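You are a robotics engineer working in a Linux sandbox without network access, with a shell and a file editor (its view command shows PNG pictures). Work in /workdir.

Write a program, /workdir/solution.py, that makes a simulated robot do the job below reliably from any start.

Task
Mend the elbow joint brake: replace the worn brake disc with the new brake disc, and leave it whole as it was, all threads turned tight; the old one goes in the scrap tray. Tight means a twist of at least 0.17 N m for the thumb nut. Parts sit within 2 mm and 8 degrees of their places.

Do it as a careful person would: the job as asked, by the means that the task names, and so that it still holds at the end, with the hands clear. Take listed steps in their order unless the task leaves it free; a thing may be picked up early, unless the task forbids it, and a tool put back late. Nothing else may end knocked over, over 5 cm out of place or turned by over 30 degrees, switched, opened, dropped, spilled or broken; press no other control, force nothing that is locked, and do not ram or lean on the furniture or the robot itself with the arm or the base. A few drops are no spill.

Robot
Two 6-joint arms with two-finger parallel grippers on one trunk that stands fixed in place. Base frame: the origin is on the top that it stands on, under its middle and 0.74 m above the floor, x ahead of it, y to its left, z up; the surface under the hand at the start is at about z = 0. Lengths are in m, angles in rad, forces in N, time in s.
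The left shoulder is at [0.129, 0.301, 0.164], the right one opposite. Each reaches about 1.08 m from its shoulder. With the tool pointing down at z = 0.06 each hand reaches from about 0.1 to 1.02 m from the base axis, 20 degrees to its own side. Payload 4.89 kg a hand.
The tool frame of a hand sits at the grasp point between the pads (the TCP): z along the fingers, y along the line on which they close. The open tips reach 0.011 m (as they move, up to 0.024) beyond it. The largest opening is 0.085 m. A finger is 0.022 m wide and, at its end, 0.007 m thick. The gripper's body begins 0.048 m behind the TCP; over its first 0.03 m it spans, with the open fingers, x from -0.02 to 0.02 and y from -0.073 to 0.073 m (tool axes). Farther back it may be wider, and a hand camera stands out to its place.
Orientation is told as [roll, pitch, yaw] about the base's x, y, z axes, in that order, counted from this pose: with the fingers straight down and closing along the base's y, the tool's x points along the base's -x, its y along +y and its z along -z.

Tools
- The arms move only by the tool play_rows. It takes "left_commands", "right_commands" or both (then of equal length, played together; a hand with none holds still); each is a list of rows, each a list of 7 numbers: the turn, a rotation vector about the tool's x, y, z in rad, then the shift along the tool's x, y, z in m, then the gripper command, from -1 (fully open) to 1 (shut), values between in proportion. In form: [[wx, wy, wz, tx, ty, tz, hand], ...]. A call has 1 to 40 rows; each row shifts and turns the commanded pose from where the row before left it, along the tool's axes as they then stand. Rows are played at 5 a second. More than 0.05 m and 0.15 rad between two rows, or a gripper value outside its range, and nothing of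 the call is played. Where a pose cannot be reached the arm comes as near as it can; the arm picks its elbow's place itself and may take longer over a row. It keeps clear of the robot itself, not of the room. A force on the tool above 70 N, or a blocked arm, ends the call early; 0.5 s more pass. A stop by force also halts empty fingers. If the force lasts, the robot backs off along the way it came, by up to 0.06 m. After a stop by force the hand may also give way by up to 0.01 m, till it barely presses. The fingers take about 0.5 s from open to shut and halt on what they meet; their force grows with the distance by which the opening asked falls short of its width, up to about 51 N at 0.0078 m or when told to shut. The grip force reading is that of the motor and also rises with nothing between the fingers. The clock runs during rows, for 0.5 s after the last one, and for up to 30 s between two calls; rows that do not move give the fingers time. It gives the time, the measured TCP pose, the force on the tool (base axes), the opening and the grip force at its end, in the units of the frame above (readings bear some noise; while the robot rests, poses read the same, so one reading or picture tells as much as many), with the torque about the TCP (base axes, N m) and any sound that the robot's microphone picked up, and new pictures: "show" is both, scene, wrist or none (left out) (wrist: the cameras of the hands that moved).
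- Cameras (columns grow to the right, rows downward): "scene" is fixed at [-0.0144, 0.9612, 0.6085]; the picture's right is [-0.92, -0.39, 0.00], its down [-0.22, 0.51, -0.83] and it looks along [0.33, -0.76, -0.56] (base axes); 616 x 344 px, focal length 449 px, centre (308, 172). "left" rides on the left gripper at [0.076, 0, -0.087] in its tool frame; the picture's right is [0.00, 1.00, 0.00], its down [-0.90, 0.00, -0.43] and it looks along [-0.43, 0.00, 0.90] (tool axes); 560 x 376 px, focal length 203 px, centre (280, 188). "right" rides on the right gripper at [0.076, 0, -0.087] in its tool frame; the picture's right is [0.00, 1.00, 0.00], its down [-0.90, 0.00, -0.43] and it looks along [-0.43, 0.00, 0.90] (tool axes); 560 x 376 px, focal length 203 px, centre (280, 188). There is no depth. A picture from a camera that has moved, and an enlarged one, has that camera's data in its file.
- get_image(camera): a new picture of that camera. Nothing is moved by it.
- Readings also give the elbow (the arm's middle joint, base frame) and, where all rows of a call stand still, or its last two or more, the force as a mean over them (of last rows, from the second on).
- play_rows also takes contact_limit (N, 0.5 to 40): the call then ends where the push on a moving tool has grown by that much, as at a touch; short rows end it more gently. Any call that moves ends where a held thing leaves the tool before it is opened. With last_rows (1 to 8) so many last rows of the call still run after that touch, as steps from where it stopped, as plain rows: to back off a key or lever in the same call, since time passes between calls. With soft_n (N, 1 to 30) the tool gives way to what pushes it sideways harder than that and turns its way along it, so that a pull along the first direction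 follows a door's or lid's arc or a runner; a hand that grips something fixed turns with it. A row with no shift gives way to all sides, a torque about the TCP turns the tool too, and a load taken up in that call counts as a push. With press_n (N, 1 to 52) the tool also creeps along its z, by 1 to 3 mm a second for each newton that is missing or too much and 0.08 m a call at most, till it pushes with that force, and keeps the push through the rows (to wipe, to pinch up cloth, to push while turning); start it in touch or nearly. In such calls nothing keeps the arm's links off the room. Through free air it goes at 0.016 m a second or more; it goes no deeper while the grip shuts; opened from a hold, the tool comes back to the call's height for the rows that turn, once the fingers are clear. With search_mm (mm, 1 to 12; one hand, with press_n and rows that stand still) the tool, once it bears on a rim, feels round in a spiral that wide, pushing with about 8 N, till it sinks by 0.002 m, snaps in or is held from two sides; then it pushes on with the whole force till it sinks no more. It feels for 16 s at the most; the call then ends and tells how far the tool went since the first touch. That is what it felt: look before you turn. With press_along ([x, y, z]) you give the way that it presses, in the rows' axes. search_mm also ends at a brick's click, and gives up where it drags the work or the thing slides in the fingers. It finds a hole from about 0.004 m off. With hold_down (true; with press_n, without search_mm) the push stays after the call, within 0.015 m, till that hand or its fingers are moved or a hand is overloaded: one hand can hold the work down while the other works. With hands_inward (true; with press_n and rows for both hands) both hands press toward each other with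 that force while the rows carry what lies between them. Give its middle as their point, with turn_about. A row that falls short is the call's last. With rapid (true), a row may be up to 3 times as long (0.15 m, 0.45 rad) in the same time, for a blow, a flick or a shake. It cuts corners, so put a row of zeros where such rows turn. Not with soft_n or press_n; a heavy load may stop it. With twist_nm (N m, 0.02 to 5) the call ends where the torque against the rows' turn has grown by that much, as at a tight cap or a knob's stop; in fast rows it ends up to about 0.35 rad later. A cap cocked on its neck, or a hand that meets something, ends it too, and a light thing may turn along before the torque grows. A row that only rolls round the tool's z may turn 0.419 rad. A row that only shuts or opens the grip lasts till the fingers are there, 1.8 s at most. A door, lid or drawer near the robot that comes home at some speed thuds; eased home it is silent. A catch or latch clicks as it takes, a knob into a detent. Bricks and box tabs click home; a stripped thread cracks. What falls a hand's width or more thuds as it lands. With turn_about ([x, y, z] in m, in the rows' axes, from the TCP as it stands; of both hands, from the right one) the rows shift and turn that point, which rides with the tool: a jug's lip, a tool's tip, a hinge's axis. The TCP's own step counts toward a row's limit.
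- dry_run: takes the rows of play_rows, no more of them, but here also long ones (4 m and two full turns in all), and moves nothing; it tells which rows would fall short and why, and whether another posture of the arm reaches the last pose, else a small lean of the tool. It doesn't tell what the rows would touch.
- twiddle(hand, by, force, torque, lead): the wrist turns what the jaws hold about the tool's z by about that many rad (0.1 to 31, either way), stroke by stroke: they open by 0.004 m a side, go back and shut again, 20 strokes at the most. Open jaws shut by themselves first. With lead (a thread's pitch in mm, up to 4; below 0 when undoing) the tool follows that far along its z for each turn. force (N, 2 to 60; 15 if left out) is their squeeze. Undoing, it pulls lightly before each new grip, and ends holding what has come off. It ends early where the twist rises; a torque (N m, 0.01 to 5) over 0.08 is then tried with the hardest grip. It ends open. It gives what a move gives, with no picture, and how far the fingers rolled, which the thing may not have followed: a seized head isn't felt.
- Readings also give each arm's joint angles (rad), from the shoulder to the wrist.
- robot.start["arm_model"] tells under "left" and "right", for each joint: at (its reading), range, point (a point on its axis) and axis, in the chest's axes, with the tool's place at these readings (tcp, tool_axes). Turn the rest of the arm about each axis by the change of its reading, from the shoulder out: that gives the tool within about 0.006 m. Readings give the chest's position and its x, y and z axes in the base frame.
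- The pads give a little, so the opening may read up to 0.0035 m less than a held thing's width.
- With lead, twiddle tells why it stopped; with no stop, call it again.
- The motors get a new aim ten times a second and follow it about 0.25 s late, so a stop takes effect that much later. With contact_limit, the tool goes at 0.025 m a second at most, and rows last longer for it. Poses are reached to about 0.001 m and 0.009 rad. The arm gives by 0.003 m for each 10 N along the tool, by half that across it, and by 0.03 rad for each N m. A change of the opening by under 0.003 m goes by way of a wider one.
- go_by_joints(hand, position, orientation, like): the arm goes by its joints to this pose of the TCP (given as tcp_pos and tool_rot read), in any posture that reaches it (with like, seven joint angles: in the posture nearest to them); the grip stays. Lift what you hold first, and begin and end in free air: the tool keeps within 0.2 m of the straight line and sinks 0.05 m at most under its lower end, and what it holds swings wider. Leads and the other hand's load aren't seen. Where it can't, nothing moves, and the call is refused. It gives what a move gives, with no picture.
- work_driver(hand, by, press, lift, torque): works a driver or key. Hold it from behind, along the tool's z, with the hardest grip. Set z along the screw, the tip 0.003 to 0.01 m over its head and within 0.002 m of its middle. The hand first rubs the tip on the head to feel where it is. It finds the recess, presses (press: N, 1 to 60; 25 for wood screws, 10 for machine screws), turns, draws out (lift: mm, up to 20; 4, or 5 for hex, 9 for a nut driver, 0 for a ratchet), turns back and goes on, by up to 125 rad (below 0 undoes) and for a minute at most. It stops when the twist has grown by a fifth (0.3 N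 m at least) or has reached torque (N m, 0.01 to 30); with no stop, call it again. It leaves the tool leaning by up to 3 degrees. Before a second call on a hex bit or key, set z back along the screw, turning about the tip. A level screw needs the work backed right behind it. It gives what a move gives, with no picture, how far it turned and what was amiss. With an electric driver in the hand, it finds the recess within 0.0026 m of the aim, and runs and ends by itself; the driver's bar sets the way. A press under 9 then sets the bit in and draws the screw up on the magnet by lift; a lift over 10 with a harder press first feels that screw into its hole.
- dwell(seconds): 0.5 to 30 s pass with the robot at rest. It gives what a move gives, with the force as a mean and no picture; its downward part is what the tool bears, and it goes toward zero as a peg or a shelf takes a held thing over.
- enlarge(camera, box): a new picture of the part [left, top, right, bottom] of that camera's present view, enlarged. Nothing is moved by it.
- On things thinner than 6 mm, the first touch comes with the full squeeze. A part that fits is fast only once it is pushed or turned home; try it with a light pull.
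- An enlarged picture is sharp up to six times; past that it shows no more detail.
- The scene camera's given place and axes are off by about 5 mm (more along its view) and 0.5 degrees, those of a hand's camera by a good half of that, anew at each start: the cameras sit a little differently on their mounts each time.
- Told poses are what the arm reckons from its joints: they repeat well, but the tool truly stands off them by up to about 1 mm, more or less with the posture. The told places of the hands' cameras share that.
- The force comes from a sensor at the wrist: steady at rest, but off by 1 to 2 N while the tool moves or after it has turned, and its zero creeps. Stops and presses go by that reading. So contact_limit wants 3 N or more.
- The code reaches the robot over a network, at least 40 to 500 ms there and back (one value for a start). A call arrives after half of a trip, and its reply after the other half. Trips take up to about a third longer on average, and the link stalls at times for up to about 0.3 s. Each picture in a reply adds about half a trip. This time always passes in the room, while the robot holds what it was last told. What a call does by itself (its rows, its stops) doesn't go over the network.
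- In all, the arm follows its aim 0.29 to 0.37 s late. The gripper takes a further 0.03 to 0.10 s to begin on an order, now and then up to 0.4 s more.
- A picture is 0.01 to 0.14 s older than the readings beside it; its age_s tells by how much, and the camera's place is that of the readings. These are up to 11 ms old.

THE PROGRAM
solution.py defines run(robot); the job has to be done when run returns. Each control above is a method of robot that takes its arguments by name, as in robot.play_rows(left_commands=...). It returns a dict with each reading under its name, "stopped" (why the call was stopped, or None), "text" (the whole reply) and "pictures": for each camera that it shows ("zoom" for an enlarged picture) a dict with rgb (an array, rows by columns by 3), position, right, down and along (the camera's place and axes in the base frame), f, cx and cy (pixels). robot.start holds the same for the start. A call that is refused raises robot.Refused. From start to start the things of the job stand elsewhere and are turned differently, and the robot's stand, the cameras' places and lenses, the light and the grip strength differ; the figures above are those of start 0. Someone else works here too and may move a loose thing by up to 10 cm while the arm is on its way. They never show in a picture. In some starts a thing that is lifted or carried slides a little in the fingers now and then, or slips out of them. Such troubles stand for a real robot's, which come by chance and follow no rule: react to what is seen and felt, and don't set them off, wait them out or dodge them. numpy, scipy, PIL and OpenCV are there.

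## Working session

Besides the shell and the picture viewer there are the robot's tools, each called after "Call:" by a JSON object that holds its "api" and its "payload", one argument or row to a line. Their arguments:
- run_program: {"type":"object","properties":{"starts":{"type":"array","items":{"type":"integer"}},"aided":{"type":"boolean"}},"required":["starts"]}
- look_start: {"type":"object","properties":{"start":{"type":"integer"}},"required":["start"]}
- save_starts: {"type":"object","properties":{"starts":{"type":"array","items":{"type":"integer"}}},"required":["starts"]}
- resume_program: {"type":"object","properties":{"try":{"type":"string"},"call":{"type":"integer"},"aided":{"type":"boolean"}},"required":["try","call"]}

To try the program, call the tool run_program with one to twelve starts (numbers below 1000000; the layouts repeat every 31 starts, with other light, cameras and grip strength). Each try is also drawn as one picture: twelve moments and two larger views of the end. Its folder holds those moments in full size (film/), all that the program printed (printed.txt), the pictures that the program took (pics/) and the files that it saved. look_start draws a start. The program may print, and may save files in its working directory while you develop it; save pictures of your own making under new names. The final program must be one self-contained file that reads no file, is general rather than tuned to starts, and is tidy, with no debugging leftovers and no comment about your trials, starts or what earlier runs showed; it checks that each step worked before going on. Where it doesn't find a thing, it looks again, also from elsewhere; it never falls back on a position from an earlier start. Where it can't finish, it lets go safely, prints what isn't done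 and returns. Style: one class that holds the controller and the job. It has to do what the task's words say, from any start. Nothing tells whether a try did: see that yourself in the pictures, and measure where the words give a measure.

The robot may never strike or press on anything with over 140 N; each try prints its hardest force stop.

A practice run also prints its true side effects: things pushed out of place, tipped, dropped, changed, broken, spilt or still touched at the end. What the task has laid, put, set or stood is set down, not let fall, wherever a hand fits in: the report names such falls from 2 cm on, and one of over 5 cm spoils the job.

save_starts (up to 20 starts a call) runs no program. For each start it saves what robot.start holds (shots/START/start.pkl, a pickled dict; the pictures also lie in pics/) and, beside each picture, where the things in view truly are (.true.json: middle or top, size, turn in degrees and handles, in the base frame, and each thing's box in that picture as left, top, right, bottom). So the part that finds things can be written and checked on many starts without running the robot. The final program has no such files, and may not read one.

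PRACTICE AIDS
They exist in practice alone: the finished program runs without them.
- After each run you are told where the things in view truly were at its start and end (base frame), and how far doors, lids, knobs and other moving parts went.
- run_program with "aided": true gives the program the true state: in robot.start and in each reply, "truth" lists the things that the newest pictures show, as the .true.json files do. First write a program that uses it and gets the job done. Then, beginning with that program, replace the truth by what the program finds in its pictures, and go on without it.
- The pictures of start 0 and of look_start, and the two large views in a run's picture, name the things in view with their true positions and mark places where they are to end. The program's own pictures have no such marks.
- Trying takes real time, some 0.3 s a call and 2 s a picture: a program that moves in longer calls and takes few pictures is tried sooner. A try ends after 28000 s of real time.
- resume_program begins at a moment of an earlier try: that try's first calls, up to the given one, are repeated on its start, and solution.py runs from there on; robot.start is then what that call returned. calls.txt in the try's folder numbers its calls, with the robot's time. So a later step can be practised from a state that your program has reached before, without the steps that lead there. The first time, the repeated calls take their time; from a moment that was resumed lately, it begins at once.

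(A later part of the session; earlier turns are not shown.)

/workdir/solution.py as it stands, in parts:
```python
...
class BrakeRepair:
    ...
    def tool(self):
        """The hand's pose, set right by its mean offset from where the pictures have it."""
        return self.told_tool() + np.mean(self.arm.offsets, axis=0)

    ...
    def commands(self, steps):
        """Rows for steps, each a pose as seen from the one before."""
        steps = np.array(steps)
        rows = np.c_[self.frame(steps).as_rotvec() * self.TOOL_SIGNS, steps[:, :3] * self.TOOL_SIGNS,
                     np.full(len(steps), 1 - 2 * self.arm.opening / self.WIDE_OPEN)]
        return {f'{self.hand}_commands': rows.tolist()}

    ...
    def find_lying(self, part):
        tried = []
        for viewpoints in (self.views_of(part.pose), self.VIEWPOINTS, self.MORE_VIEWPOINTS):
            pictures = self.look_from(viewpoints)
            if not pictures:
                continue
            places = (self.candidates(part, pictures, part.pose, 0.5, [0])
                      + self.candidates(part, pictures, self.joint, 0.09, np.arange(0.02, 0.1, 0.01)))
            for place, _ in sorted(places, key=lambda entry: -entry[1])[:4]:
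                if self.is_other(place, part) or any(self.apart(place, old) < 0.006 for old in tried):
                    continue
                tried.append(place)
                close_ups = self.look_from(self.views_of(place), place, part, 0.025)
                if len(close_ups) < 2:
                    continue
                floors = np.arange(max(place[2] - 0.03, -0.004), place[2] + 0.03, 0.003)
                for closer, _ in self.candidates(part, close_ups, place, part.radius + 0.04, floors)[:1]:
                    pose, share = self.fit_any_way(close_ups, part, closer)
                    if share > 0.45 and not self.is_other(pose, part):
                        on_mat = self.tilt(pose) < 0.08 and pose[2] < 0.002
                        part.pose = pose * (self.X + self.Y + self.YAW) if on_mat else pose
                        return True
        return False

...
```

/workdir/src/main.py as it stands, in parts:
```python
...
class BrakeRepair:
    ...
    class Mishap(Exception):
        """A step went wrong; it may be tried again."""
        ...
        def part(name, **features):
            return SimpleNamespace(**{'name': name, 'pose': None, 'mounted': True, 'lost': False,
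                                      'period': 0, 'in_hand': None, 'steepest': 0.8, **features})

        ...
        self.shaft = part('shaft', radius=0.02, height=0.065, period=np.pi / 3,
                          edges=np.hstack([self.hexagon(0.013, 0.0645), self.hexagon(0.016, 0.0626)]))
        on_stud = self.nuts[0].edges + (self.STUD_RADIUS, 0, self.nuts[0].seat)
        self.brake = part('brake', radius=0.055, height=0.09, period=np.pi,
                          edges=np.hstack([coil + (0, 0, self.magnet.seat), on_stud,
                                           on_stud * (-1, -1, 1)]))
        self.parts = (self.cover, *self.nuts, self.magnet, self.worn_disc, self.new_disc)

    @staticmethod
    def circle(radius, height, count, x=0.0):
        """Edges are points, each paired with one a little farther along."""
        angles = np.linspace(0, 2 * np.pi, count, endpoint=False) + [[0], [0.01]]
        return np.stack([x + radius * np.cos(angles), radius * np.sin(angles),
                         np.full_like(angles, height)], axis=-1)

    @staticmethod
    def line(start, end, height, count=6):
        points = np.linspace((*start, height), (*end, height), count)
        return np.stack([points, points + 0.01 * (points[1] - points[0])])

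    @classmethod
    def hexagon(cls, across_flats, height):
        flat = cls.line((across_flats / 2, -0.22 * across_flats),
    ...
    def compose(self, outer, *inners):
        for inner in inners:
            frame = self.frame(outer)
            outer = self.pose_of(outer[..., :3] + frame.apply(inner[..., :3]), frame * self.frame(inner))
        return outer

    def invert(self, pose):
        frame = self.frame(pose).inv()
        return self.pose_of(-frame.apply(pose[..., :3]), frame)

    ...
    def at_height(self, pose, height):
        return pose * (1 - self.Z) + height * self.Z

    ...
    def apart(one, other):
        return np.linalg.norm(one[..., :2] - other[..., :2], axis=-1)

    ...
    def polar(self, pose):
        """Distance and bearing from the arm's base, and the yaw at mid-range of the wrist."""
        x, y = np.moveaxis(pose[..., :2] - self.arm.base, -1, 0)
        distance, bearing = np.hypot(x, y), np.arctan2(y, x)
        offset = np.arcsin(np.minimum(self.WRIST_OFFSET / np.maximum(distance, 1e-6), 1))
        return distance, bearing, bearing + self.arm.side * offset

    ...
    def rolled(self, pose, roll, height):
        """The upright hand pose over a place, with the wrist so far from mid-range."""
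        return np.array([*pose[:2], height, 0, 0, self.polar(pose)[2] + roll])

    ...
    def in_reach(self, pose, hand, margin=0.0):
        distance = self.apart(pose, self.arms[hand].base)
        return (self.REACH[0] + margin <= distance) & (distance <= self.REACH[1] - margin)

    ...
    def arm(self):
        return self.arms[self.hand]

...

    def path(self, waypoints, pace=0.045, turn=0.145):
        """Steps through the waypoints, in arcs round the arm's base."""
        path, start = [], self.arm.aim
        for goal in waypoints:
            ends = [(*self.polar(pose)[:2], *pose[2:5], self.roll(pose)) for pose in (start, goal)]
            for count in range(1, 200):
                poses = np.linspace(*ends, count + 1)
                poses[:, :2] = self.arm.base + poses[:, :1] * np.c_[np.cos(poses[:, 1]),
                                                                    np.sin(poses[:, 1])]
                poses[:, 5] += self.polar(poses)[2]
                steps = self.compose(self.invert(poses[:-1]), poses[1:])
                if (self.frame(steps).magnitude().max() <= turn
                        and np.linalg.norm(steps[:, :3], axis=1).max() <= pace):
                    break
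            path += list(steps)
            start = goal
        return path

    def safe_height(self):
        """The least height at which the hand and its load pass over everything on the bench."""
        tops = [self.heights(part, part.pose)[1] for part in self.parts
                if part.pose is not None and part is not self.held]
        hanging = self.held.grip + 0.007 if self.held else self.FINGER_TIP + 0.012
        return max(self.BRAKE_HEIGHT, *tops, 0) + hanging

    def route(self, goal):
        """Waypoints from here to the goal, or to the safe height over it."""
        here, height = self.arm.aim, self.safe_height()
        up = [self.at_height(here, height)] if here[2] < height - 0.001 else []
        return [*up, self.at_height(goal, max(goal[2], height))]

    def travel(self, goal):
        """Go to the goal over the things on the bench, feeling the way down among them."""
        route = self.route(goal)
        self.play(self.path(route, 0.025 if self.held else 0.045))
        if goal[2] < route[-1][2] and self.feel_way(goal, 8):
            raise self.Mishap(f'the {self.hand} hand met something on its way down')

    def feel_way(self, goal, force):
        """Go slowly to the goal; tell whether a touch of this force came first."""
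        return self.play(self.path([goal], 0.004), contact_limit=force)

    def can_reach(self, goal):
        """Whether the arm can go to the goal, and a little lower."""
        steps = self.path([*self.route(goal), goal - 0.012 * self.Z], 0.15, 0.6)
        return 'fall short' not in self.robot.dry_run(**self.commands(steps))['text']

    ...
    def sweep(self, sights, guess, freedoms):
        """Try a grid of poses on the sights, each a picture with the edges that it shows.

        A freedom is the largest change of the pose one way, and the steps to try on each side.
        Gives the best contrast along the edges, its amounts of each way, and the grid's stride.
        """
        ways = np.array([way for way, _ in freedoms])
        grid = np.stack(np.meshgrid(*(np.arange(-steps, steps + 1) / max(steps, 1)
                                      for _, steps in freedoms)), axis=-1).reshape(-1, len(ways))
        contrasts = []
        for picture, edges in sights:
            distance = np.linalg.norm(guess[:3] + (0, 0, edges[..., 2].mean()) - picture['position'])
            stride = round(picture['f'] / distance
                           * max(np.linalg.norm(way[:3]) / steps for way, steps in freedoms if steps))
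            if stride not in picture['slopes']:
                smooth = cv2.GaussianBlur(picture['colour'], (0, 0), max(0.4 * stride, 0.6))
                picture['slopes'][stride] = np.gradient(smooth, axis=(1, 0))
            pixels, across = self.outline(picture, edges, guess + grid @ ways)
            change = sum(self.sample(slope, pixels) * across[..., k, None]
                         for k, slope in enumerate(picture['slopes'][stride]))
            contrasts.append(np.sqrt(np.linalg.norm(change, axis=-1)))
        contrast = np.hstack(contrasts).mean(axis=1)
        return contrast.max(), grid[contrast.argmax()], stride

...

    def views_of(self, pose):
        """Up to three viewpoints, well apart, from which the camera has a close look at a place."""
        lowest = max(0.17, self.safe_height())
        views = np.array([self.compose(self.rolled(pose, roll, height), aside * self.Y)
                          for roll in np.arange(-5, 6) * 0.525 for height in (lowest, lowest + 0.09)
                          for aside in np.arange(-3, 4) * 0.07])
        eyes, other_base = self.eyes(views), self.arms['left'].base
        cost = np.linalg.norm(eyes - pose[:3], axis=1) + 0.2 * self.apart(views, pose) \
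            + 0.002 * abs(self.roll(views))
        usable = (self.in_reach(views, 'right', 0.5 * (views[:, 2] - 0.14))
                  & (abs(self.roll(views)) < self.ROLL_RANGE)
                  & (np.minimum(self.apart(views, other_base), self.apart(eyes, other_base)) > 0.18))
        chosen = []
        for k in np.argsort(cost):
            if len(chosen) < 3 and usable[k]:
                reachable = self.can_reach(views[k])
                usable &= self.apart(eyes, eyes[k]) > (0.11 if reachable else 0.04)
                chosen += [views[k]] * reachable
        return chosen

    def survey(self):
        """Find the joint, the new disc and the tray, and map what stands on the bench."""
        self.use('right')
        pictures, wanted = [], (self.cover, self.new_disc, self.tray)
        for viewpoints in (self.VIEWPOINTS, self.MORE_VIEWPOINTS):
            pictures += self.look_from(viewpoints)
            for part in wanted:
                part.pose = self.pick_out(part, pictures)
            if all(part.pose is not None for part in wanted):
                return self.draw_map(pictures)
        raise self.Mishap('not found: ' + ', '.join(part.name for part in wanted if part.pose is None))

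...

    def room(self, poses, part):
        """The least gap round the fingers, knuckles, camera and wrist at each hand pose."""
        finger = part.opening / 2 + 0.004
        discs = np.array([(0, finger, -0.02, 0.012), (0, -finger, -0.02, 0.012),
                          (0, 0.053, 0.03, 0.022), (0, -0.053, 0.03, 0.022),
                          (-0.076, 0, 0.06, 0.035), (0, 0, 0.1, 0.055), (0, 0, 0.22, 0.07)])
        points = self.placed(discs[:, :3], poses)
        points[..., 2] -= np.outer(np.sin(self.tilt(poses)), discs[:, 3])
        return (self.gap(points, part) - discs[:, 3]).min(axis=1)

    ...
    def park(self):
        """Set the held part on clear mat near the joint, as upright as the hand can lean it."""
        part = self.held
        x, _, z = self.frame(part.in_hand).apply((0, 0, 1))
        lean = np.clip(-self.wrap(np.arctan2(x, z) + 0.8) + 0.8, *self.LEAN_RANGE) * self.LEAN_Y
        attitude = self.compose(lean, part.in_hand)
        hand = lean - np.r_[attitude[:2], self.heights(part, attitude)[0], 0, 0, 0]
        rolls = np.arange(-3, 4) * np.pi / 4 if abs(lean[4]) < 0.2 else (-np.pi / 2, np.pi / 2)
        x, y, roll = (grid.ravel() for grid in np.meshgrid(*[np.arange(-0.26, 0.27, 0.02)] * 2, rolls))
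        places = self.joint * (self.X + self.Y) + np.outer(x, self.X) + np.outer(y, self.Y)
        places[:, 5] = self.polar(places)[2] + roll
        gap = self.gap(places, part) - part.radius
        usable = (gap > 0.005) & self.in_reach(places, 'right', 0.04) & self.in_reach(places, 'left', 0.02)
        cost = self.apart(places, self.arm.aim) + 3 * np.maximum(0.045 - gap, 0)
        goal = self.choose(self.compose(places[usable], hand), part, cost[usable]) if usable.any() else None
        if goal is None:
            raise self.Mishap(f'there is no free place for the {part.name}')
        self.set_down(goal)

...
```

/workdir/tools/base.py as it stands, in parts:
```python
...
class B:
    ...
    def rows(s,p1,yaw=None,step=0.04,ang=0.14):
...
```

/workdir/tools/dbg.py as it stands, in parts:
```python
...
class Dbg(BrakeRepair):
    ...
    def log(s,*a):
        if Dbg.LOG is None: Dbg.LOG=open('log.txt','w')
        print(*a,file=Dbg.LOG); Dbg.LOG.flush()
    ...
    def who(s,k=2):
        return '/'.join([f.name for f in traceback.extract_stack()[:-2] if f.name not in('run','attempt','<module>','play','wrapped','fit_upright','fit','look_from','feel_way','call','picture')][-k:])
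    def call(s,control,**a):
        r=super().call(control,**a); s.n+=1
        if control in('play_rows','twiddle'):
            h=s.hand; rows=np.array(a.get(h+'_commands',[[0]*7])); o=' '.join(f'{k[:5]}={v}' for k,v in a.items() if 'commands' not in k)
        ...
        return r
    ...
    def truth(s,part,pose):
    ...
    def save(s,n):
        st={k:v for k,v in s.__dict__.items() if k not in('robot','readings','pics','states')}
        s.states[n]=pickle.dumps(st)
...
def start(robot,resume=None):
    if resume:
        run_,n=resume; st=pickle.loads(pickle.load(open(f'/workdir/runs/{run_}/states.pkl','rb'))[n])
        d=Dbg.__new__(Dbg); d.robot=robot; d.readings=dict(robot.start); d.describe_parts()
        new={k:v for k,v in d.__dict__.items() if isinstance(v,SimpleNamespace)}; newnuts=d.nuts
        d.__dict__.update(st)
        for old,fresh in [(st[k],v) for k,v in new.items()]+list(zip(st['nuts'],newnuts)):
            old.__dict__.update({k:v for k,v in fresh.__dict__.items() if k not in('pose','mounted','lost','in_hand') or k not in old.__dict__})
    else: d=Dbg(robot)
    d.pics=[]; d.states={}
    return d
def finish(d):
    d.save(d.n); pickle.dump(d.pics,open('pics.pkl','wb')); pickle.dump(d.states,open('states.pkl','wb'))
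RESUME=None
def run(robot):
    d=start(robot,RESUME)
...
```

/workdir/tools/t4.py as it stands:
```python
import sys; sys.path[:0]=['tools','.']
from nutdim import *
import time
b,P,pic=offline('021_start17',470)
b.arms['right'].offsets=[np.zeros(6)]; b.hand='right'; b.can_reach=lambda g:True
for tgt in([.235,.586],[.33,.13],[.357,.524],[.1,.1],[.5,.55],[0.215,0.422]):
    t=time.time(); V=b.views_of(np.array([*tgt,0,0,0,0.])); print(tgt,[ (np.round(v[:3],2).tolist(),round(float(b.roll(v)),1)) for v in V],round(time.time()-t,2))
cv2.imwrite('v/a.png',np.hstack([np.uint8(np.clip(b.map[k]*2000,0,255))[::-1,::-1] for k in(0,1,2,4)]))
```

```bash
cd /workdir && cat > tools/ed.py <<'EOF'
s=open('/workdir/src/main.py').read()
def rep(a,b,n=1):
    global s
    assert s.count(a)==n,(a,s.count(a)); s=s.replace(a,b)
def between(a,b,new):
    global s
    i=s.index(a); j=s.index(b,i); s=s[:i]+new+s[j:]
def save():
    open('/workdir/src/main.py','w').write(s)
    open('/workdir/solution.py','w').write(s+open('/workdir/tools/dbg.py').read())
EOF
python - <<'EOF'
import sys; sys.path.insert(0,'tools')
from ed import *
between('    def views_of(self, pose):','    def survey(self)','''    def views_of(self, pose):
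        """Up to three viewpoints, well apart, from which the camera has a close look at a place."""
        ahead, aside, up, roll = self.grid((0, 0.06, 0.12), np.arange(-4, 5) * 0.06, (0, 0.09),
                                           np.arange(-5, 6) * 0.525)
        over = self.rolled(pose, 0, max(0.17, self.safe_height()))
        views = self.compose(over + roll * self.YAW, ahead * self.X + aside * self.Y + up * self.Z)
        eyes, other_base = self.eyes(views), self.arms['left'].base
        usable = (self.in_reach(views, 'right', 0.5 * (views[:, 2] - 0.14))
                  & (abs(self.roll(views)) < self.ROLL_RANGE) & (self.room(views) > 0.01)
                  & (np.minimum(self.apart(views, other_base), self.apart(eyes, other_base)) > 0.18))
        chosen = []
        for k in np.argsort((ahead + abs(aside) + up + 0.002 * abs(roll))[:, 0]):
            if len(chosen) < 3 and usable[k]:
                reachable = self.can_reach(views[k])
                usable &= np.linalg.norm(eyes - eyes[k], axis=1) > (0.11 if reachable else 0.04)
                chosen += [views[k]] * reachable
        return chosen

''')
rep('''    @staticmethod
    def frame(pose):''','''    @staticmethod
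    def grid(*axes):
        """Every combination of the axes' values, as one column for each axis."""
        return [values.reshape(-1, 1) for values in np.meshgrid(*axes)]

    @staticmethod
    def frame(pose):''')
rep('''        grid = np.stack(np.meshgrid(*(np.arange(-steps, steps + 1) / max(steps, 1)
                                      for _, steps in freedoms)), axis=-1).reshape(-1, len(ways))
''','''        grid = np.hstack(self.grid(*(np.arange(-steps, steps + 1) / max(steps, 1) for _, steps in freedoms)))
''')
rep('''        x, y, roll = (grid.ravel() for grid in np.meshgrid(*[np.arange(-0.26, 0.27, 0.02)] * 2, rolls))
        places = self.joint * (self.X + self.Y) + np.outer(x, self.X) + np.outer(y, self.Y)
        places[:, 5] = self.polar(places)[2] + roll
''','''        x, y, roll = self.grid(*[np.arange(-0.26, 0.27, 0.02)] * 2, rolls)
        places = (self.joint + x) * self.X + (self.joint + y) * self.Y + roll * self.YAW
        places[:, 5] += self.polar(places)[2]
''')
rep('''    def room(self, poses, part):
        """The least gap round the fingers, knuckles, camera and wrist at each hand pose."""
        finger = part.opening / 2 + 0.004
''','''    def room(self, poses, part=None):
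        """The least gap round the fingers, knuckles, camera and wrist at each hand pose."""
        finger = (part.opening if part else self.WIDE_OPEN) / 2 + 0.004
''')
between('    def path(self, waypoints','    def safe_height','''    def arc(self, start, goal, count):
        """Evenly spaced poses from the start to the goal, in an arc round the arm's base."""
        poses = np.linspace(*[(*self.polar(pose)[:2], *pose[2:5], self.roll(pose)) for pose in (start, goal)],
                            count + 1)
        poses[:, :2] = self.arm.base + poses[:, :1] * np.c_[np.cos(poses[:, 1]), np.sin(poses[:, 1])]
        poses[:, 5] += self.polar(poses)[2]
        return poses

    def path(self, waypoints, pace=0.045, turn=0.145):
        """Steps through the waypoints, none longer than the pace."""
        path = []
        for start, goal in zip([self.arm.aim, *waypoints], waypoints):
            for count in range(1, 200):
                poses = self.arc(start, goal, count)
                steps = self.compose(self.invert(poses[:-1]), poses[1:])
                if (self.frame(steps).magnitude().max() <= turn
                        and np.linalg.norm(steps[:, :3], axis=1).max() <= pace):
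                    break
            path += list(steps)
        return path

''')
between('    def route(self, goal):','    def travel(','''    def route(self, goal):
        """Waypoints from here to over the goal, as low as the things on the bench allow."""
        routes = [[self.at_height(pose, max(pose[2], height)) for pose in (self.arm.aim, goal)]
                  for height in self.safe_height() + np.arange(4) * 0.06]
        clear = (route for route in routes
                 if self.map is None or self.room(self.arc(*route, 20), self.held).min() > 0)
        return next(clear, routes[0])

''')
rep('''        if goal[2] < route[-1][2] and self.feel_way(goal, 8):
            raise self.Mishap(f'the {self.hand} hand met something on its way down')
''','''        if goal[2] < route[-1][2] and self.feel_way(goal, 8):
            raise self.Mishap(f'the {self.hand} hand met something on its way down')
''')
save()
EOF
python tools/t4.py
```

```text
[0.235, 0.586] [([0.29, 0.35, 0.17], 2.3)] 0.01
[0.33, 0.13] [([0.33, 0.13, 0.17], 0.0), ([0.33, 0.13, 0.17], -2.1), ([0.33, 0.13, 0.17], 2.1)] 0.0
[0.357, 0.524] [([0.28, 0.36, 0.17], 1.6), ([0.33, 0.36, 0.17], -2.0), ([0.31, 0.28, 0.17], -1.5)] 0.0
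[0.1, 0.1] [([0.1, 0.1, 0.17], 0.0), ([0.1, 0.1, 0.17], -2.1), ([0.1, 0.1, 0.17], 2.1)] 0.0
[0.5, 0.55] [([0.32, 0.38, 0.17], -2.2)] 0.0
[0.215, 0.422] [([0.27, 0.4, 0.17], 0.1), ([0.25, 0.38, 0.17], 2.7), ([0.25, 0.24, 0.17], -0.9)] 0.01
```

View /workdir/v/a.png

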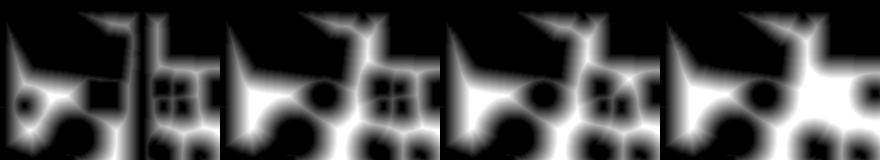

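```bash
cd /workdir && python - <<'EOF'
d=open('tools/dbg.py').read()
d=d.replace("    done=0\n","""    done=0
    plan=None; drops=0
    def lift(s):
        s.plan=None
        if INJECT and s.drops<MAXDROPS and s.who(1)!='make_ready' and s.rng.random()<INJECT.get(s.held.name.split()[-1],0):
            s.plan=s.rng.choice(['lift','travel','feel_way'],p=[.12,.8,.08])
        super().lift()
    def play(s,steps,**o):
        names=[f.name for f in traceback.extract_stack()[-4:-1]]
        hit=s.held and s.plan and len(steps)>3 and (names[-1]=='travel' if s.plan=='travel' else names[-1]=='feel_way' and (names[-2]=='lift')==(s.plan=='lift'))
        if not hit: return super().play(steps,**o)
        s.plan=None; s.drops+=1; k=int(s.rng.integers(max(1,len(steps)//(2 if o else 9)),len(steps)))
        part=s.held; rows=s.commands(steps[:k]+[steps[k]]*2); key=list(rows)[0]
        for r in rows[key][k:]: r[6]=max(1-2*(part.width+.012)/s.WIDE_OPEN,-1)
        if o:
            for r in rows[key][k:]: r[:6]=[0]*6
        s.call('play_rows',**{key:rows[key][-40:]}) if len(rows[key])<=40 else (s.call('play_rows',**{key:rows[key][:-40]}),s.call('play_rows',**{key:rows[key][-40:]}))
        s.arm.aim=s.tool(); s.held=None; part.pose,part.lost=s.compose(s.tool(),part.in_hand),True
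        s.call('dwell',seconds=2)
        s.log('DROP',part.name,'from joint',np.round((part.pose-s.joint)[:3]*1000).tolist(),s.truth(part,part.pose))
        raise s.Mishap(f'(induced) the {part.name} slipped')
""")
d=d.replace("    d.pics=[]; d.states={}\n","    d.pics=[]; d.states={}; d.rng=np.random.default_rng(int(robot.start['pictures']['right']['rgb'].astype(int).sum())+SEED if 'right' in robot.start.get('pictures',{}) else SEED)\n")
d=d.replace("'pics','states')}","'pics','states','rng')}")
d=d.replace("RESUME=None\n","RESUME=None; INJECT=None; MAXDROPS=4; SEED=0\n")
open('tools/dbg.py','w').write(d)
import sys; sys.path.insert(0,'tools')
from ed import *
rep("(0.11 if reachable else 0.04)","(0.1 if reachable else 0.04)")
rep("                if len(close_ups) < 2:\n","                if not close_ups:\n")
save()
EOF
echo "INJECT={'cover':.45,'magnet':.5,'disc':.5,'nut':.3}" >> solution.py; python -c "import solution"; cat > tools/rep.sh <<'EOF'
#!/bin/bash
for d in "$@"; do echo "== $d $(grep -c . $d/calls.txt) calls"; grep -E "^(MISHAP|DROP)|ANY" $d/log.txt | grep -v induced | sed 's/thumb nut/nut/; s/ from \[[^]]*\] mid/ mid/' | cut -c1-${W:-150} | head -${N:-14}; done
EOF
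chmod +x tools/rep.sh
```

```text
(no output)
```

Call:
{"api": "run_program", "payload": {
  "starts": [2,4,5,6,7,9,10,11,12,14,15,17],
  "aided": true
}}

```text
start 2: the program ran to its end; ended at 814 s after 549 calls; force stops 0; side effects: br nut1 on the floor; picture: runs/022_start2/film.png
truly, at the start (base frame, m): new brake disc middle [0.156, 0.148, 0.008], turned 178.0 degrees; joint cover middle [0.273, 0.275, 0.083], turned -90.0 degrees; scrap top [0.286, 0.521, 0.004], turned -98.0 degrees; legend plate middle [0.308, -0.01, 0.018], turned -90.0 degrees; scrap tray middle [0.286, 0.521, 0.011], turned -98.0 degrees; cable gland middle [0.306, -0.102, 0.01], turned -75.0 degrees; red contact block middle [0.213, -0.02, 0.022], turned -90.0 degrees; green contact block middle [0.213, -0.065, 0.022], turned -90.0 degrees; leaflet middle [0.526, 0.467, 0.133], turned -84.0 degrees; leaflet middle [0.572, -0.265, 0.133], turned -90.0 degrees; red contact block middle [0.213, -0.11, 0.022], turned -90.0 degrees
truly, at the end (base frame, m): new brake disc middle [0.151, 0.15, 0.008], turned 175.0 degrees; brake magnet middle [0.273, 0.275, 0.07], turned -90.0 degrees; thumb nut middle [0.273, 0.311, 0.09], turned -90.0 degrees; joint cover middle [0.413, 0.175, 0.039], turned -102.0 degrees; worn brake disc middle [0.273, 0.275, 0.058], turned -90.0 degrees; scrap top [0.286, 0.521, 0.004], turned -98.0 degrees; legend plate middle [0.308, -0.01, 0.018], turned -90.0 degrees; cable gland middle [0.306, -0.102, 0.01], turned -75.0 degrees; leaflet middle [0.572, -0.265, 0.133], turned -90.0 degrees; green contact block middle [0.213, -0.065, 0.022], turned -90.0 degrees; red contact block middle [0.213, -0.11, 0.022], turned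 -90.0 degrees; red contact block middle [0.213, -0.02, 0.022], turned -90.0 degrees
remove: (induced) the first thumb nut slipped
remove: the first thumb nut is not to be seen
remove: the first thumb nut is not to be seen
remove: the first thumb nut is not to be seen
Stopped: the first thumb nut is not to be seen. Not done: take off the first thumb nut; take off the second thumb nut; take off the magnet; put the worn disc in the scrap tray; find the shaft; fit the new disc; fit the magnet; screw on the first thumb nut; screw on the second thumb nut; fit the cover

start 4: the program ran to its end; ended at 638 s after 388 calls; force stops 0; side effects: none; picture: runs/022_start4/film.png
truly, at the start (base frame, m): new brake disc middle [0.132, 0.106, 0.008], turned 127.0 degrees; joint cover middle [0.323, 0.225, 0.083], turned -90.0 degrees; scrap top [0.333, 0.458, 0.004], turned -72.0 degrees; leaflet middle [0.587, 0.431, 0.133], turned -82.0 degrees; scrap tray middle [0.333, 0.458, 0.011], turned -72.0 degrees; legend plate middle [0.358, -0.06, 0.018], turned -90.0 degrees; red contact block middle [0.263, -0.07, 0.022], turned -90.0 degrees; green contact block middle [0.263, -0.115, 0.022], turned -90.0 degrees; cable gland middle [0.356, -0.152, 0.01], turned -75.0 degrees; red contact block middle [0.263, -0.16, 0.022], turned -90.0 degrees
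truly, at the end (base frame, m): new brake disc middle [0.234, 0.05, 0.008], turned -38.0 degrees; brake magnet middle [0.463, 0.144, 0.012], turned -137.0 degrees; thumb nut middle [0.283, 0.345, 0.008], turned 139.0 degrees; thumb nut middle [0.304, 0.105, 0.008], turned -95.0 degrees; joint cover middle [0.183, 0.228, 0.039], turned -83.0 degrees; worn brake disc middle [0.333, 0.456, 0.012], turned -116.0 degrees; scrap top [0.333, 0.458, 0.004], turned -72.0 degrees; legend plate middle [0.358, -0.06, 0.018], turned -90.0 degrees; cable gland middle [0.356, -0.152, 0.01], turned -75.0 degrees; red contact block middle [0.263, -0.07, 0.022], turned -90.0 degrees; green contact block middle [0.263, -0.115, 0.022], turned -90.0 degrees; red contact block middle [0.263, -0.16, 0.022], turned -90.0 degrees; leaflet middle [0.622, -0.315, 0.133], turned -90.0 degrees
mount: (induced) the new disc slipped
mount: the fingers did not close on the new disc
mount: the fingers did not close on the new disc
mount: the fingers did not close on the new disc
Stopped: the fingers did not close on the new disc. Not done: fit the new disc; fit the magnet; screw on the first thumb nut; screw on the second thumb nut; fit the cover

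start 5: the program ran to its end; ended at 585 s after 399 calls; force stops 0; side effects: none; picture: runs/022_start5/film.png
truly, at the start (base frame, m): new brake disc middle [0.105, 0.146, 0.008], turned 75.0 degrees; joint cover middle [0.273, 0.175, 0.083], turned -90.0 degrees; scrap top [0.231, 0.427, 0.004], turned -106.0 degrees; leaflet middle [0.538, 0.364, 0.133], turned -83.0 degrees; scrap tray middle [0.231, 0.427, 0.011], turned -106.0 degrees; legend plate middle [0.308, -0.11, 0.018], turned -90.0 degrees; red contact block middle [0.213, -0.12, 0.022], turned -90.0 degrees; cable gland middle [0.306, -0.202, 0.01], turned -75.0 degrees; green contact block middle [0.213, -0.165, 0.022], turned -90.0 degrees
truly, at the end (base frame, m): new brake disc middle [0.106, 0.221, 0.008], turned 27.0 degrees; brake magnet middle [0.38, 0.104, 0.012], turned -127.0 degrees; thumb nut middle [0.253, 0.055, 0.008], turned -98.0 degrees; thumb nut middle [0.333, 0.055, 0.008], turned -55.0 degrees; joint cover middle [0.354, 0.316, 0.039], turned -91.0 degrees; worn brake disc middle [0.233, 0.427, 0.012], turned -106.0 degrees; scrap top [0.231, 0.427, 0.004], turned -106.0 degrees; legend plate middle [0.308, -0.11, 0.018], turned -90.0 degrees; cable gland middle [0.306, -0.202, 0.01], turned -75.0 degrees; red contact block middle [0.213, -0.12, 0.022], turned -90.0 degrees; green contact block middle [0.213, -0.165, 0.022], turned -90.0 degrees; leaflet middle [0.572, -0.365, 0.133], turned -90.0 degrees
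remove: (induced) the magnet slipped
mount: (induced) the new disc slipped
mount: the new disc slipped out of the fingers
mount: (induced) the new disc slipped
mount: (induced) the new disc slipped
Stopped: (induced) the new disc slipped. Not done: fit the new disc; fit the magnet; screw on the first thumb nut; screw on the second thumb nut; fit the cover

start 6: the program ran to its end; ended at 1041 s after 580 calls; force stops 0; side effects: none; picture: runs/022_start6/film.png
truly, at the start (base frame, m): new brake disc middle [0.364, 0.134, 0.008], turned -130.0 degrees; joint cover middle [0.273, 0.275, 0.083], turned -90.0 degrees; scrap top [0.263, 0.436, 0.004], turned 71.0 degrees; legend plate middle [0.308, -0.01, 0.018], turned -90.0 degrees; leaflet middle [0.533, 0.391, 0.133], turned -94.0 degrees; cable gland middle [0.306, -0.102, 0.01], turned -75.0 degrees; scrap tray middle [0.263, 0.436, 0.011], turned 71.0 degrees; leaflet middle [0.572, -0.265, 0.133], turned -90.0 degrees
truly, at the end (base frame, m): new brake disc middle [0.364, 0.134, 0.008], turned -130.0 degrees; brake magnet middle [0.273, 0.275, 0.07], turned -90.0 degrees; thumb nut middle [0.273, 0.311, 0.09], turned -90.0 degrees; thumb nut middle [0.273, 0.239, 0.09], turned -90.0 degrees; joint cover middle [0.131, 0.085, 0.039], turned -41.0 degrees; worn brake disc middle [0.273, 0.275, 0.058], turned -90.0 degrees; scrap top [0.263, 0.436, 0.004], turned 71.0 degrees; legend plate middle [0.309, -0.011, 0.018], turned -86.0 degrees; cable gland middle [0.306, -0.102, 0.01], turned -75.0 degrees; leaflet middle [0.572, -0.265, 0.133], turned -90.0 degrees; green contact block middle [0.213, -0.065, 0.022], turned -90.0 degrees; red contact block middle [0.213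, -0.11, 0.022], turned -90.0 degrees; red contact block middle [0.213, -0.02, 0.022], turned -90.0 degrees
remove: (induced) the cover slipped
remove: the cover is not to be seen
remove: the cover is not to be seen
remove: the cover is not to be seen
Stopped: the cover is not to be seen. Not done: take off the cover; find the brake; take off the first thumb nut; take off the second thumb nut; take off the magnet; put the worn disc in the scrap tray; find the shaft; fit the new disc; fit the magnet; screw on the first thumb nut; screw on the second thumb nut; fit the cover

start 7: the program ran to its end; ended at 822 s after 543 calls; force stops 0; side effects: none; picture: runs/022_start7/film.png
truly, at the start (base frame, m): new brake disc middle [0.148, 0.073, 0.008], turned 142.0 degrees; joint cover middle [0.323, 0.225, 0.083], turned -90.0 degrees; scrap top [0.274, 0.433, 0.004], turned -129.0 degrees; legend plate middle [0.358, -0.06, 0.018], turned -90.0 degrees; scrap tray middle [0.274, 0.433, 0.011], turned -129.0 degrees; red contact block middle [0.263, -0.07, 0.022], turned -90.0 degrees; green contact block middle [0.263, -0.115, 0.022], turned -90.0 degrees; leaflet middle [0.591, 0.357, 0.133], turned -95.0 degrees; cable gland middle [0.356, -0.152, 0.01], turned -75.0 degrees; red contact block middle [0.263, -0.16, 0.022], turned -90.0 degrees
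truly, at the end (base frame, m): new brake disc middle [0.148, 0.073, 0.008], turned 142.0 degrees; brake magnet middle [0.323, 0.225, 0.07], turned -90.0 degrees; thumb nut middle [0.323, 0.261, 0.09], turned -90.0 degrees; thumb nut middle [0.323, 0.189, 0.09], turned -90.0 degrees; joint cover middle [0.123, 0.21, 0.039], turned -52.0 degrees; worn brake disc middle [0.323, 0.225, 0.058], turned -90.0 degrees; scrap top [0.274, 0.433, 0.004], turned -129.0 degrees; legend plate middle [0.358, -0.06, 0.018], turned -90.0 degrees; cable gland middle [0.356, -0.152, 0.01], turned -75.0 degrees; red contact block middle [0.263, -0.07, 0.022], turned -90.0 degrees; green contact block middle [0.263, -0.115, 0.022], turned -90.0 degrees; red contact block middle [0.263, -0.16, 0.022], turned -90.0 degrees; leaflet middle [0.622, -0.315, 0.133], turned -90.0 degrees
remove: (induced) the cover slipped
remove: the cover is not to be seen
remove: the cover is not to be seen
remove: the cover is not to be seen
Stopped: the cover is not to be seen. Not done: take off the cover; find the brake; take off the first thumb nut; take off the second thumb nut; take off the magnet; put the worn disc in the scrap tray; find the shaft; fit the new disc; fit the magnet; screw on the first thumb nut; screw on the second thumb nut; fit the cover

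start 9: the program ran to its end; ended at 982 s after 673 calls; force stops 0; side effects: none; picture: runs/022_start9/film.png
truly, at the start (base frame, m): joint cover middle [0.273, 0.275, 0.083], turned -90.0 degrees; scrap top [0.263, 0.467, 0.004], turned -108.0 degrees; legend plate middle [0.308, -0.01, 0.018], turned -90.0 degrees; leaflet middle [0.504, 0.361, 0.133], turned -106.0 degrees; red contact block middle [0.213, -0.02, 0.022], turned -90.0 degrees; cable gland middle [0.306, -0.102, 0.01], turned -75.0 degrees; green contact block middle [0.213, -0.065, 0.022], turned -90.0 degrees; scrap tray middle [0.263, 0.467, 0.011], turned -108.0 degrees; red contact block middle [0.213, -0.11, 0.022], turned -90.0 degrees
truly, at the end (base frame, m): new brake disc middle [0.107, 0.149, 0.008], turned -149.0 degrees; brake magnet middle [0.199, 0.139, 0.031], turned -68.0 degrees; thumb nut middle [0.196, 0.209, 0.008], turned 149.0 degrees; thumb nut middle [0.173, 0.215, 0.008], turned -129.0 degrees; joint cover middle [0.273, 0.115, 0.039], turned -121.0 degrees; worn brake disc middle [0.273, 0.275, 0.058], turned -90.0 degrees; scrap top [0.263, 0.467, 0.004], turned -108.0 degrees; legend plate middle [0.308, -0.01, 0.018], turned -90.0 degrees; cable gland middle [0.306, -0.102, 0.01], turned -75.0 degrees; leaflet middle [0.572, -0.265, 0.133], turned -90.0 degrees; green contact block middle [0.213, -0.065, 0.022], turned -90.0 degrees; red contact block middle [0.213, -0.11, 0.022], turned -90.0 degrees; red contact block middle [0.213, -0.02, 0.022], turned -90.0 degrees
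remove: (induced) the cover slipped
remove: (induced) the magnet slipped
remove: the magnet is not to be seen
remove: the magnet is not to be seen
remove: the magnet is not to be seen
Stopped: the magnet is not to be seen. Not done: take off the magnet; put the worn disc in the scrap tray; find the shaft; fit the new disc; fit the magnet; screw on the first thumb nut; screw on the second thumb nut; fit the cover

start 10: the program ran to its end; ended at 1503 s after 970 calls; force stops 0; side effects: br worn was dropped, not set down; picture: runs/022_start10/film.png
truly, at the start (base frame, m): new brake disc middle [0.198, 0.085, 0.008], turned 111.0 degrees; joint cover middle [0.323, 0.225, 0.083], turned -90.0 degrees; scrap top [0.317, 0.488, 0.004], turned -127.0 degrees; legend plate middle [0.358, -0.06, 0.018], turned -90.0 degrees; leaflet middle [0.585, 0.407, 0.133], turned -104.0 degrees; red contact block middle [0.263, -0.07, 0.022], turned -90.0 degrees; green contact block middle [0.263, -0.115, 0.022], turned -90.0 degrees; cable gland middle [0.356, -0.152, 0.01], turned -75.0 degrees; red contact block middle [0.263, -0.16, 0.022], turned -90.0 degrees; scrap tray middle [0.317, 0.488, 0.011], turned -127.0 degrees
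truly, at the end (base frame, m): new brake disc middle [0.198, 0.085, 0.008], turned 111.0 degrees; brake magnet middle [0.466, 0.225, 0.012], turned -68.0 degrees; thumb nut middle [0.323, 0.346, 0.008], turned -56.0 degrees; thumb nut middle [0.303, 0.105, 0.008], turned -95.0 degrees; joint cover middle [0.163, 0.205, 0.039], turned -82.0 degrees; worn brake disc middle [0.318, 0.333, 0.021], turned -99.0 degrees; scrap top [0.298, 0.504, 0.004], turned -126.0 degrees; legend plate middle [0.358, -0.06, 0.018], turned -90.0 degrees; cable gland middle [0.356, -0.152, 0.01], turned -75.0 degrees; red contact block middle [0.263, -0.07, 0.022], turned -90.0 degrees; green contact block middle [0.263, -0.115, 0.022], turned -90.0 degrees; red contact block middle [0.263, -0.16, 0.022], turned -90.0 degrees; leaflet middle [0.622, -0.315, 0.133], turned -90.0 degrees
remove: (induced) the second thumb nut slipped
remove: (induced) the magnet slipped
remove: the magnet is not to be seen
remove: the fingers did not close on the magnet
scrap: (induced) the worn disc slipped
scrap: the worn disc is not to be seen
scrap: the worn disc is not to be seen
scrap: the worn disc is not to be seen
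Stopped: the worn disc is not to be seen. Not done: put the worn disc in the scrap tray; find the shaft; fit the new disc; fit the magnet; screw on the first thumb nut; screw on the second thumb nut; fit the cover

start 11: the program ran to its end; ended at 1861 s after 1078 calls; force stops 0; side effects: none; picture: runs/022_start11/film.png
truly, at the start (base frame, m): new brake disc middle [0.207, 0.232, 0.008], turned -98.0 degrees; joint cover middle [0.323, 0.225, 0.083], turned -90.0 degrees; scrap top [0.286, 0.399, 0.004], turned -63.0 degrees; leaflet middle [0.597, 0.381, 0.133], turned -100.0 degrees; legend plate middle [0.358, -0.06, 0.018], turned -90.0 degrees; cable gland middle [0.356, -0.152, 0.01], turned -75.0 degrees; scrap tray middle [0.286, 0.399, 0.011], turned -63.0 degrees; red contact block middle [0.263, -0.07, 0.022], turned -90.0 degrees; green contact block middle [0.263, -0.115, 0.022], turned -90.0 degrees
truly, at the end (base frame, m): new brake disc middle [0.323, 0.225, 0.058], turned -90.0 degrees; brake magnet middle [0.323, 0.225, 0.07], turned -90.0 degrees; thumb nut middle [0.323, 0.261, 0.09], turned 48.0 degrees; thumb nut middle [0.323, 0.189, 0.09], turned -159.0 degrees; joint cover middle [-0.022, 0.293, 0.039], turned 164.0 degrees; worn brake disc middle [0.285, 0.399, 0.012], turned -115.0 degrees; scrap top [0.286, 0.399, 0.004], turned -63.0 degrees; legend plate middle [0.358, -0.06, 0.018], turned -90.0 degrees; cable gland middle [0.356, -0.152, 0.01], turned -75.0 degrees; red contact block middle [0.263, -0.07, 0.022], turned -90.0 degrees; green contact block middle [0.263, -0.115, 0.022], turned -90.0 degrees; red contact block middle [0.263, -0.16, 0.022], turned -90.0 degrees; leaflet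 middle [0.64, -0.311, 0.133], turned -94.0 degrees
remove: (induced) the second thumb nut slipped
remove: (induced) the magnet slipped
fasten: the first thumb nut has not taken the thread
mount: (induced) the cover slipped
mount: the cover is not to be seen
mount: the cover is not to be seen
mount: the cover is not to be seen
Stopped: the cover is not to be seen. Not done: fit the cover

start 12: the program ran to its end; ended at 952 s after 621 calls; force stops 0; side effects: br worn was dropped, not set down; picture: runs/022_start12/film.png
truly, at the start (base frame, m): new brake disc middle [0.169, 0.058, 0.008], turned 151.0 degrees; joint cover middle [0.323, 0.225, 0.083], turned -90.0 degrees; leaflet middle [0.596, 0.37, 0.133], turned -101.0 degrees; legend plate middle [0.358, -0.06, 0.018], turned -90.0 degrees; red contact block middle [0.263, -0.07, 0.022], turned -90.0 degrees; cable gland middle [0.356, -0.152, 0.01], turned -75.0 degrees; green contact block middle [0.263, -0.115, 0.022], turned -90.0 degrees; red contact block middle [0.263, -0.16, 0.022], turned -90.0 degrees; scrap tray middle [0.232, 0.421, 0.011], turned -127.0 degrees
truly, at the end (base frame, m): new brake disc middle [0.323, 0.225, 0.058], turned 90.0 degrees; brake magnet middle [0.323, 0.226, 0.07], turned -90.0 degrees; thumb nut middle [0.343, 0.345, 0.008], turned 136.0 degrees; thumb nut middle [0.363, 0.109, 0.008], turned 101.0 degrees; joint cover middle [0.163, 0.205, 0.039], turned -80.0 degrees; worn brake disc middle [0.215, 0.399, 0.015], turned -159.0 degrees; scrap top [0.231, 0.42, 0.004], turned -127.0 degrees; legend plate middle [0.358, -0.06, 0.018], turned -90.0 degrees; cable gland middle [0.356, -0.152, 0.01], turned -75.0 degrees; red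 contact block middle [0.263, -0.07, 0.022], turned -90.0 degrees; green contact block middle [0.263, -0.115, 0.022], turned -90.0 degrees; red contact block middle [0.263, -0.16, 0.022], turned -90.0 degrees; leaflet middle [0.622, -0.315, 0.133], turned -90.0 degrees
remove: (induced) the cover slipped
remove: (induced) the first thumb nut slipped
scrap: (induced) the worn disc slipped
scrap: no hand can get at the worn disc
mount: (induced) the new disc slipped
fasten: the first thumb nut does not go on its stud
fasten: the first thumb nut does not go on its stud
fasten: the first thumb nut is not where it was expected
fasten: the first thumb nut is not where it was expected
Stopped: the first thumb nut is not where it was expected. Not done: screw on the first thumb nut; screw on the second thumb nut; fit the cover

start 14: the program ran to its end; ended at 760 s after 466 calls; force stops 0; side effects: none; picture: runs/022_start14/film.png
truly, at the start (base frame, m): new brake disc middle [0.203, 0.298, 0.008], turned 36.0 degrees; joint cover middle [0.323, 0.225, 0.083], turned -90.0 degrees; scrap top [0.314, 0.482, 0.004], turned -106.0 degrees; leaflet middle [0.559, 0.393, 0.133], turned -83.0 degrees; legend plate middle [0.358, -0.06, 0.018], turned -90.0 degrees; cable gland middle [0.356, -0.152, 0.01], turned -75.0 degrees; scrap tray middle [0.314, 0.482, 0.011], turned -106.0 degrees; red contact block middle [0.263, -0.07, 0.022], turned -90.0 degrees; green contact block middle [0.263, -0.115, 0.022], turned -90.0 degrees; red contact block middle [0.263, -0.16, 0.022], turned -90.0 degrees; leaflet middle [0.622, -0.315, 0.133], turned -90.0 degrees
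truly, at the end (base frame, m): joint cover middle [0.323, 0.225, 0.083], turned -90.0 degrees; worn brake disc middle [0.313, 0.477, 0.012], turned -114.0 degrees; scrap top [0.314, 0.482, 0.004], turned -106.0 degrees; legend plate middle [0.358, -0.06, 0.018], turned -90.0 degrees; cable gland middle [0.356, -0.152, 0.01], turned -75.0 degrees; red contact block middle [0.263, -0.07, 0.022], turned -90.0 degrees; green contact block middle [0.263, -0.115, 0.022], turned -90.0 degrees; red contact block middle [0.263, -0.16, 0.022], turned -90.0 degrees; leaflet middle [0.622, -0.315, 0.133], turned -90.0 degrees

start 15: the program ran to its end; ended at 1175 s after 748 calls; force stops 0; side effects: none; picture: runs/022_start15/film.png
truly, at the start (base frame, m): new brake disc middle [0.231, 0.053, 0.008], turned 165.0 degrees; joint cover middle [0.323, 0.225, 0.083], turned -90.0 degrees; scrap top [0.345, 0.401, 0.004], turned -79.0 degrees; leaflet middle [0.593, 0.344, 0.133], turned -79.0 degrees; scrap tray middle [0.345, 0.401, 0.011], turned -79.0 degrees; legend plate middle [0.358, -0.06, 0.018], turned -90.0 degrees; red contact block middle [0.263, -0.07, 0.022], turned -90.0 degrees; green contact block middle [0.263, -0.115, 0.022], turned -90.0 degrees; cable gland middle [0.356, -0.152, 0.01], turned -75.0 degrees; red contact block middle [0.263, -0.16, 0.022], turned -90.0 degrees
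truly, at the end (base frame, m): new brake disc middle [0.323, 0.225, 0.058], turned -90.0 degrees; joint cover middle [0.323, 0.225, 0.083], turned -68.0 degrees; worn brake disc middle [0.347, 0.4, 0.012], turned -148.0 degrees; scrap top [0.345, 0.401, 0.004], turned -79.0 degrees; legend plate middle [0.358, -0.06, 0.018], turned -90.0 degrees; cable gland middle [0.356, -0.152, 0.01], turned -75.0 degrees; red contact block middle [0.263, -0.07, 0.022], turned -90.0 degrees; green contact block middle [0.263, -0.115, 0.022], turned -90.0 degrees; red contact block middle [0.263, -0.16, 0.022], turned -90.0 degrees; leaflet middle [0.622, -0.315, 0.133], turned -90.0 degrees
remove: (induced) the cover slipped
scrap: (induced) the worn disc slipped
mount: (induced) the new disc slipped
mount: (induced) the magnet slipped

start 17: the program ran to its end; ended at 1178 s after 739 calls; force stops 0; side effects: none; picture: runs/022_start17/film.png
truly, at the start (base frame, m): new brake disc middle [0.215, 0.422, 0.008], turned -165.0 degrees; joint cover middle [0.273, 0.275, 0.083], turned -90.0 degrees; scrap top [0.235, 0.584, 0.004], turned -111.0 degrees; leaflet middle [0.478, 0.392, 0.133], turned -98.0 degrees; scrap tray middle [0.235, 0.584, 0.011], turned -111.0 degrees; legend plate middle [0.308, -0.01, 0.018], turned -90.0 degrees; cable gland middle [0.306, -0.102, 0.01], turned -75.0 degrees; red contact block middle [0.213, -0.02, 0.022], turned -90.0 degrees; green contact block middle [0.213, -0.065, 0.022], turned -90.0 degrees; red contact block middle [0.213, -0.11, 0.022], turned -90.0 degrees; leaflet middle [0.572, -0.265, 0.133], turned -90.0 degrees
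truly, at the end (base frame, m): new brake disc middle [0.273, 0.275, 0.058], turned -30.0 degrees; brake magnet middle [0.273, 0.275, 0.07], turned -90.0 degrees; thumb nut middle [0.295, 0.372, 0.008], turned -51.0 degrees; thumb nut middle [0.213, 0.155, 0.008], turned -136.0 degrees; joint cover middle [0.113, 0.194, 0.039], turned -77.0 degrees; worn brake disc middle [0.237, 0.583, 0.012], turned 16.0 degrees; scrap top [0.234, 0.585, 0.004], turned -112.0 degrees; legend plate middle [0.308, -0.01, 0.018], turned -90.0 degrees; cable gland middle [0.306, -0.102, 0.01], turned -75.0 degrees; leaflet middle [0.572, -0.265, 0.133], turned -90.0 degrees; green contact block middle [0.213, -0.065, 0.022], turned -90.0 degrees; red contact block middle [0.213, -0.11, 0.022], turned -90.0 degrees; red contact block middle [0.213, -0.02, 0.022], turned -90.0 degrees
scrap: (induced) the worn disc slipped
mount: (induced) the new disc slipped
mount: the new disc slipped out of the fingers
mount: (induced) the magnet slipped
mount: (induced) the magnet slipped
mount: the magnet slipped out of the fingers
fasten: the first thumb nut slipped out of the fingers
fasten: the first thumb nut sits badly in the fingers
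fasten: the first thumb nut is not where it was expected
fasten: the first thumb nut is not where it was expected
Stopped: the first thumb nut is not where it was expected. Not done: screw on the first thumb nut; screw on the second thumb nut; fit the cover
```

```bash
cd /workdir; grep -h DROP runs/022_start*/log.txt | sed 's/thumb nut/nut/;s/DROP //' | sort | cut -c1-130
```

```text
cover from joint [-138.0, -14.0, 104.0] TRUE [0.123, 0.21, 0.039] y-52.0 t180 [0.0, 0.078]
cover from joint [-160.0, -20.0, 18.0] TRUE [0.163, 0.205, 0.039] y-80.0 t0 [0.0, 0.078]
cover from joint [-21.0, -10.0, 105.0] TRUE [-0.022, 0.292, 0.041] y164.0 t171 [-0.007, 0.089]
cover from joint [-64.0, -25.0, 104.0] TRUE [0.131, 0.085, 0.039] y-41.0 t180 [0.0, 0.078]
cover from joint [-94.0, -6.0, 104.0] TRUE [0.026, 0.219, 0.053] y-89.0 t90 [-0.001, 0.106]
cover from joint [3.0, -47.0, 104.0] TRUE [0.273, 0.275, 0.084] y-87.0 t0 [0.045, 0.123]
first nut from joint [-0.0, -56.0, 105.0] TRUE [0.273, 0.311, 0.09] y-90.0 t0 [0.082, 0.097]
first nut from joint [-11.0, -84.0, 106.0] TRUE [0.323, 0.261, 0.09] y-90.0 t0 [0.082, 0.097]
magnet from joint [-0.0, -0.0, 81.0] TRUE [0.273, 0.275, 0.07] y-90.0 t0 [0.058, 0.082]
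magnet from joint [-137.0, -6.0, 104.0] TRUE [0.216, 0.235, 0.012] y-100.0 t0 [0.0, 0.024]
magnet from joint [-139.0, -260.0, 128.0] TRUE [0.135, 0.009, 0.012] y109.0 t0 [0.0, 0.024]
magnet from joint [-79.0, -194.0, 105.0] TRUE [0.199, 0.139, 0.031] y-68.0 t64 [-0.019, 0.081]
magnet from joint [100.0, -120.0, 105.0] TRUE [0.422, 0.105, 0.012] y-92.0 t0 [0.0, 0.024]
magnet from joint [139.0, -102.0, 105.0] TRUE [0.38, 0.104, 0.012] y-127.0 t0 [0.0, 0.024]
magnet from joint [62.0, -41.0, 105.0] TRUE [0.466, 0.225, 0.012] y-68.0 t180 [0.0, 0.024]
new disc from joint [-168.0, -28.0, 128.0] TRUE [0.106, 0.145, 0.008] y75.0 t0 [0.0, 0.016]
new disc from joint [-23.0, 62.0, 105.0] TRUE [0.235, 0.38, 0.008] y-176.0 t0 [0.0, 0.016]
new disc from joint [-43.0, -4.0, 105.0] TRUE [0.189, 0.162, 0.013] y76.0 t10 [-0.001, 0.026]
new disc from joint [-73.0, -128.0, 105.0] TRUE [0.231, 0.051, 0.008] y167.0 t0 [0.0, 0.016]
new disc from joint [-85.0, -41.0, 105.0] TRUE [0.234, 0.05, 0.008] y-38.0 t180 [0.0, 0.016]
new disc from joint [0.0, 2.0, 104.0] TRUE [0.106, 0.221, 0.008] y27.0 t180 [0.0, 0.016]
new disc from joint [1.0, -0.0, 66.0] TRUE [0.325, 0.225, 0.067] y30.0 t16 [0.049, 0.085]
second nut from joint [0.0, 36.0, 102.0] TRUE [0.323, 0.261, 0.096] y77.0 t0 [0.088, 0.103]
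second nut from joint [100.0, -120.0, 18.0] TRUE [0.434, 0.098, 0.012] y-126.0 t76 [-0.005, 0.029]
worn disc from joint [-5.0, 272.0, 104.0] TRUE [0.289, 0.52, 0.019] y33.0 t25 [-0.005, 0.043]
worn disc from joint [-7.0, 160.0, 105.0] TRUE [0.318, 0.333, 0.021] y-99.0 t29 [-0.002, 0.043]
worn disc from joint [-75.0, 174.0, 104.0] TRUE [0.215, 0.399, 0.015] y-159.0 t165 [-0.002, 0.033]
worn disc from joint [7.0, 43.0, 104.0] 
```

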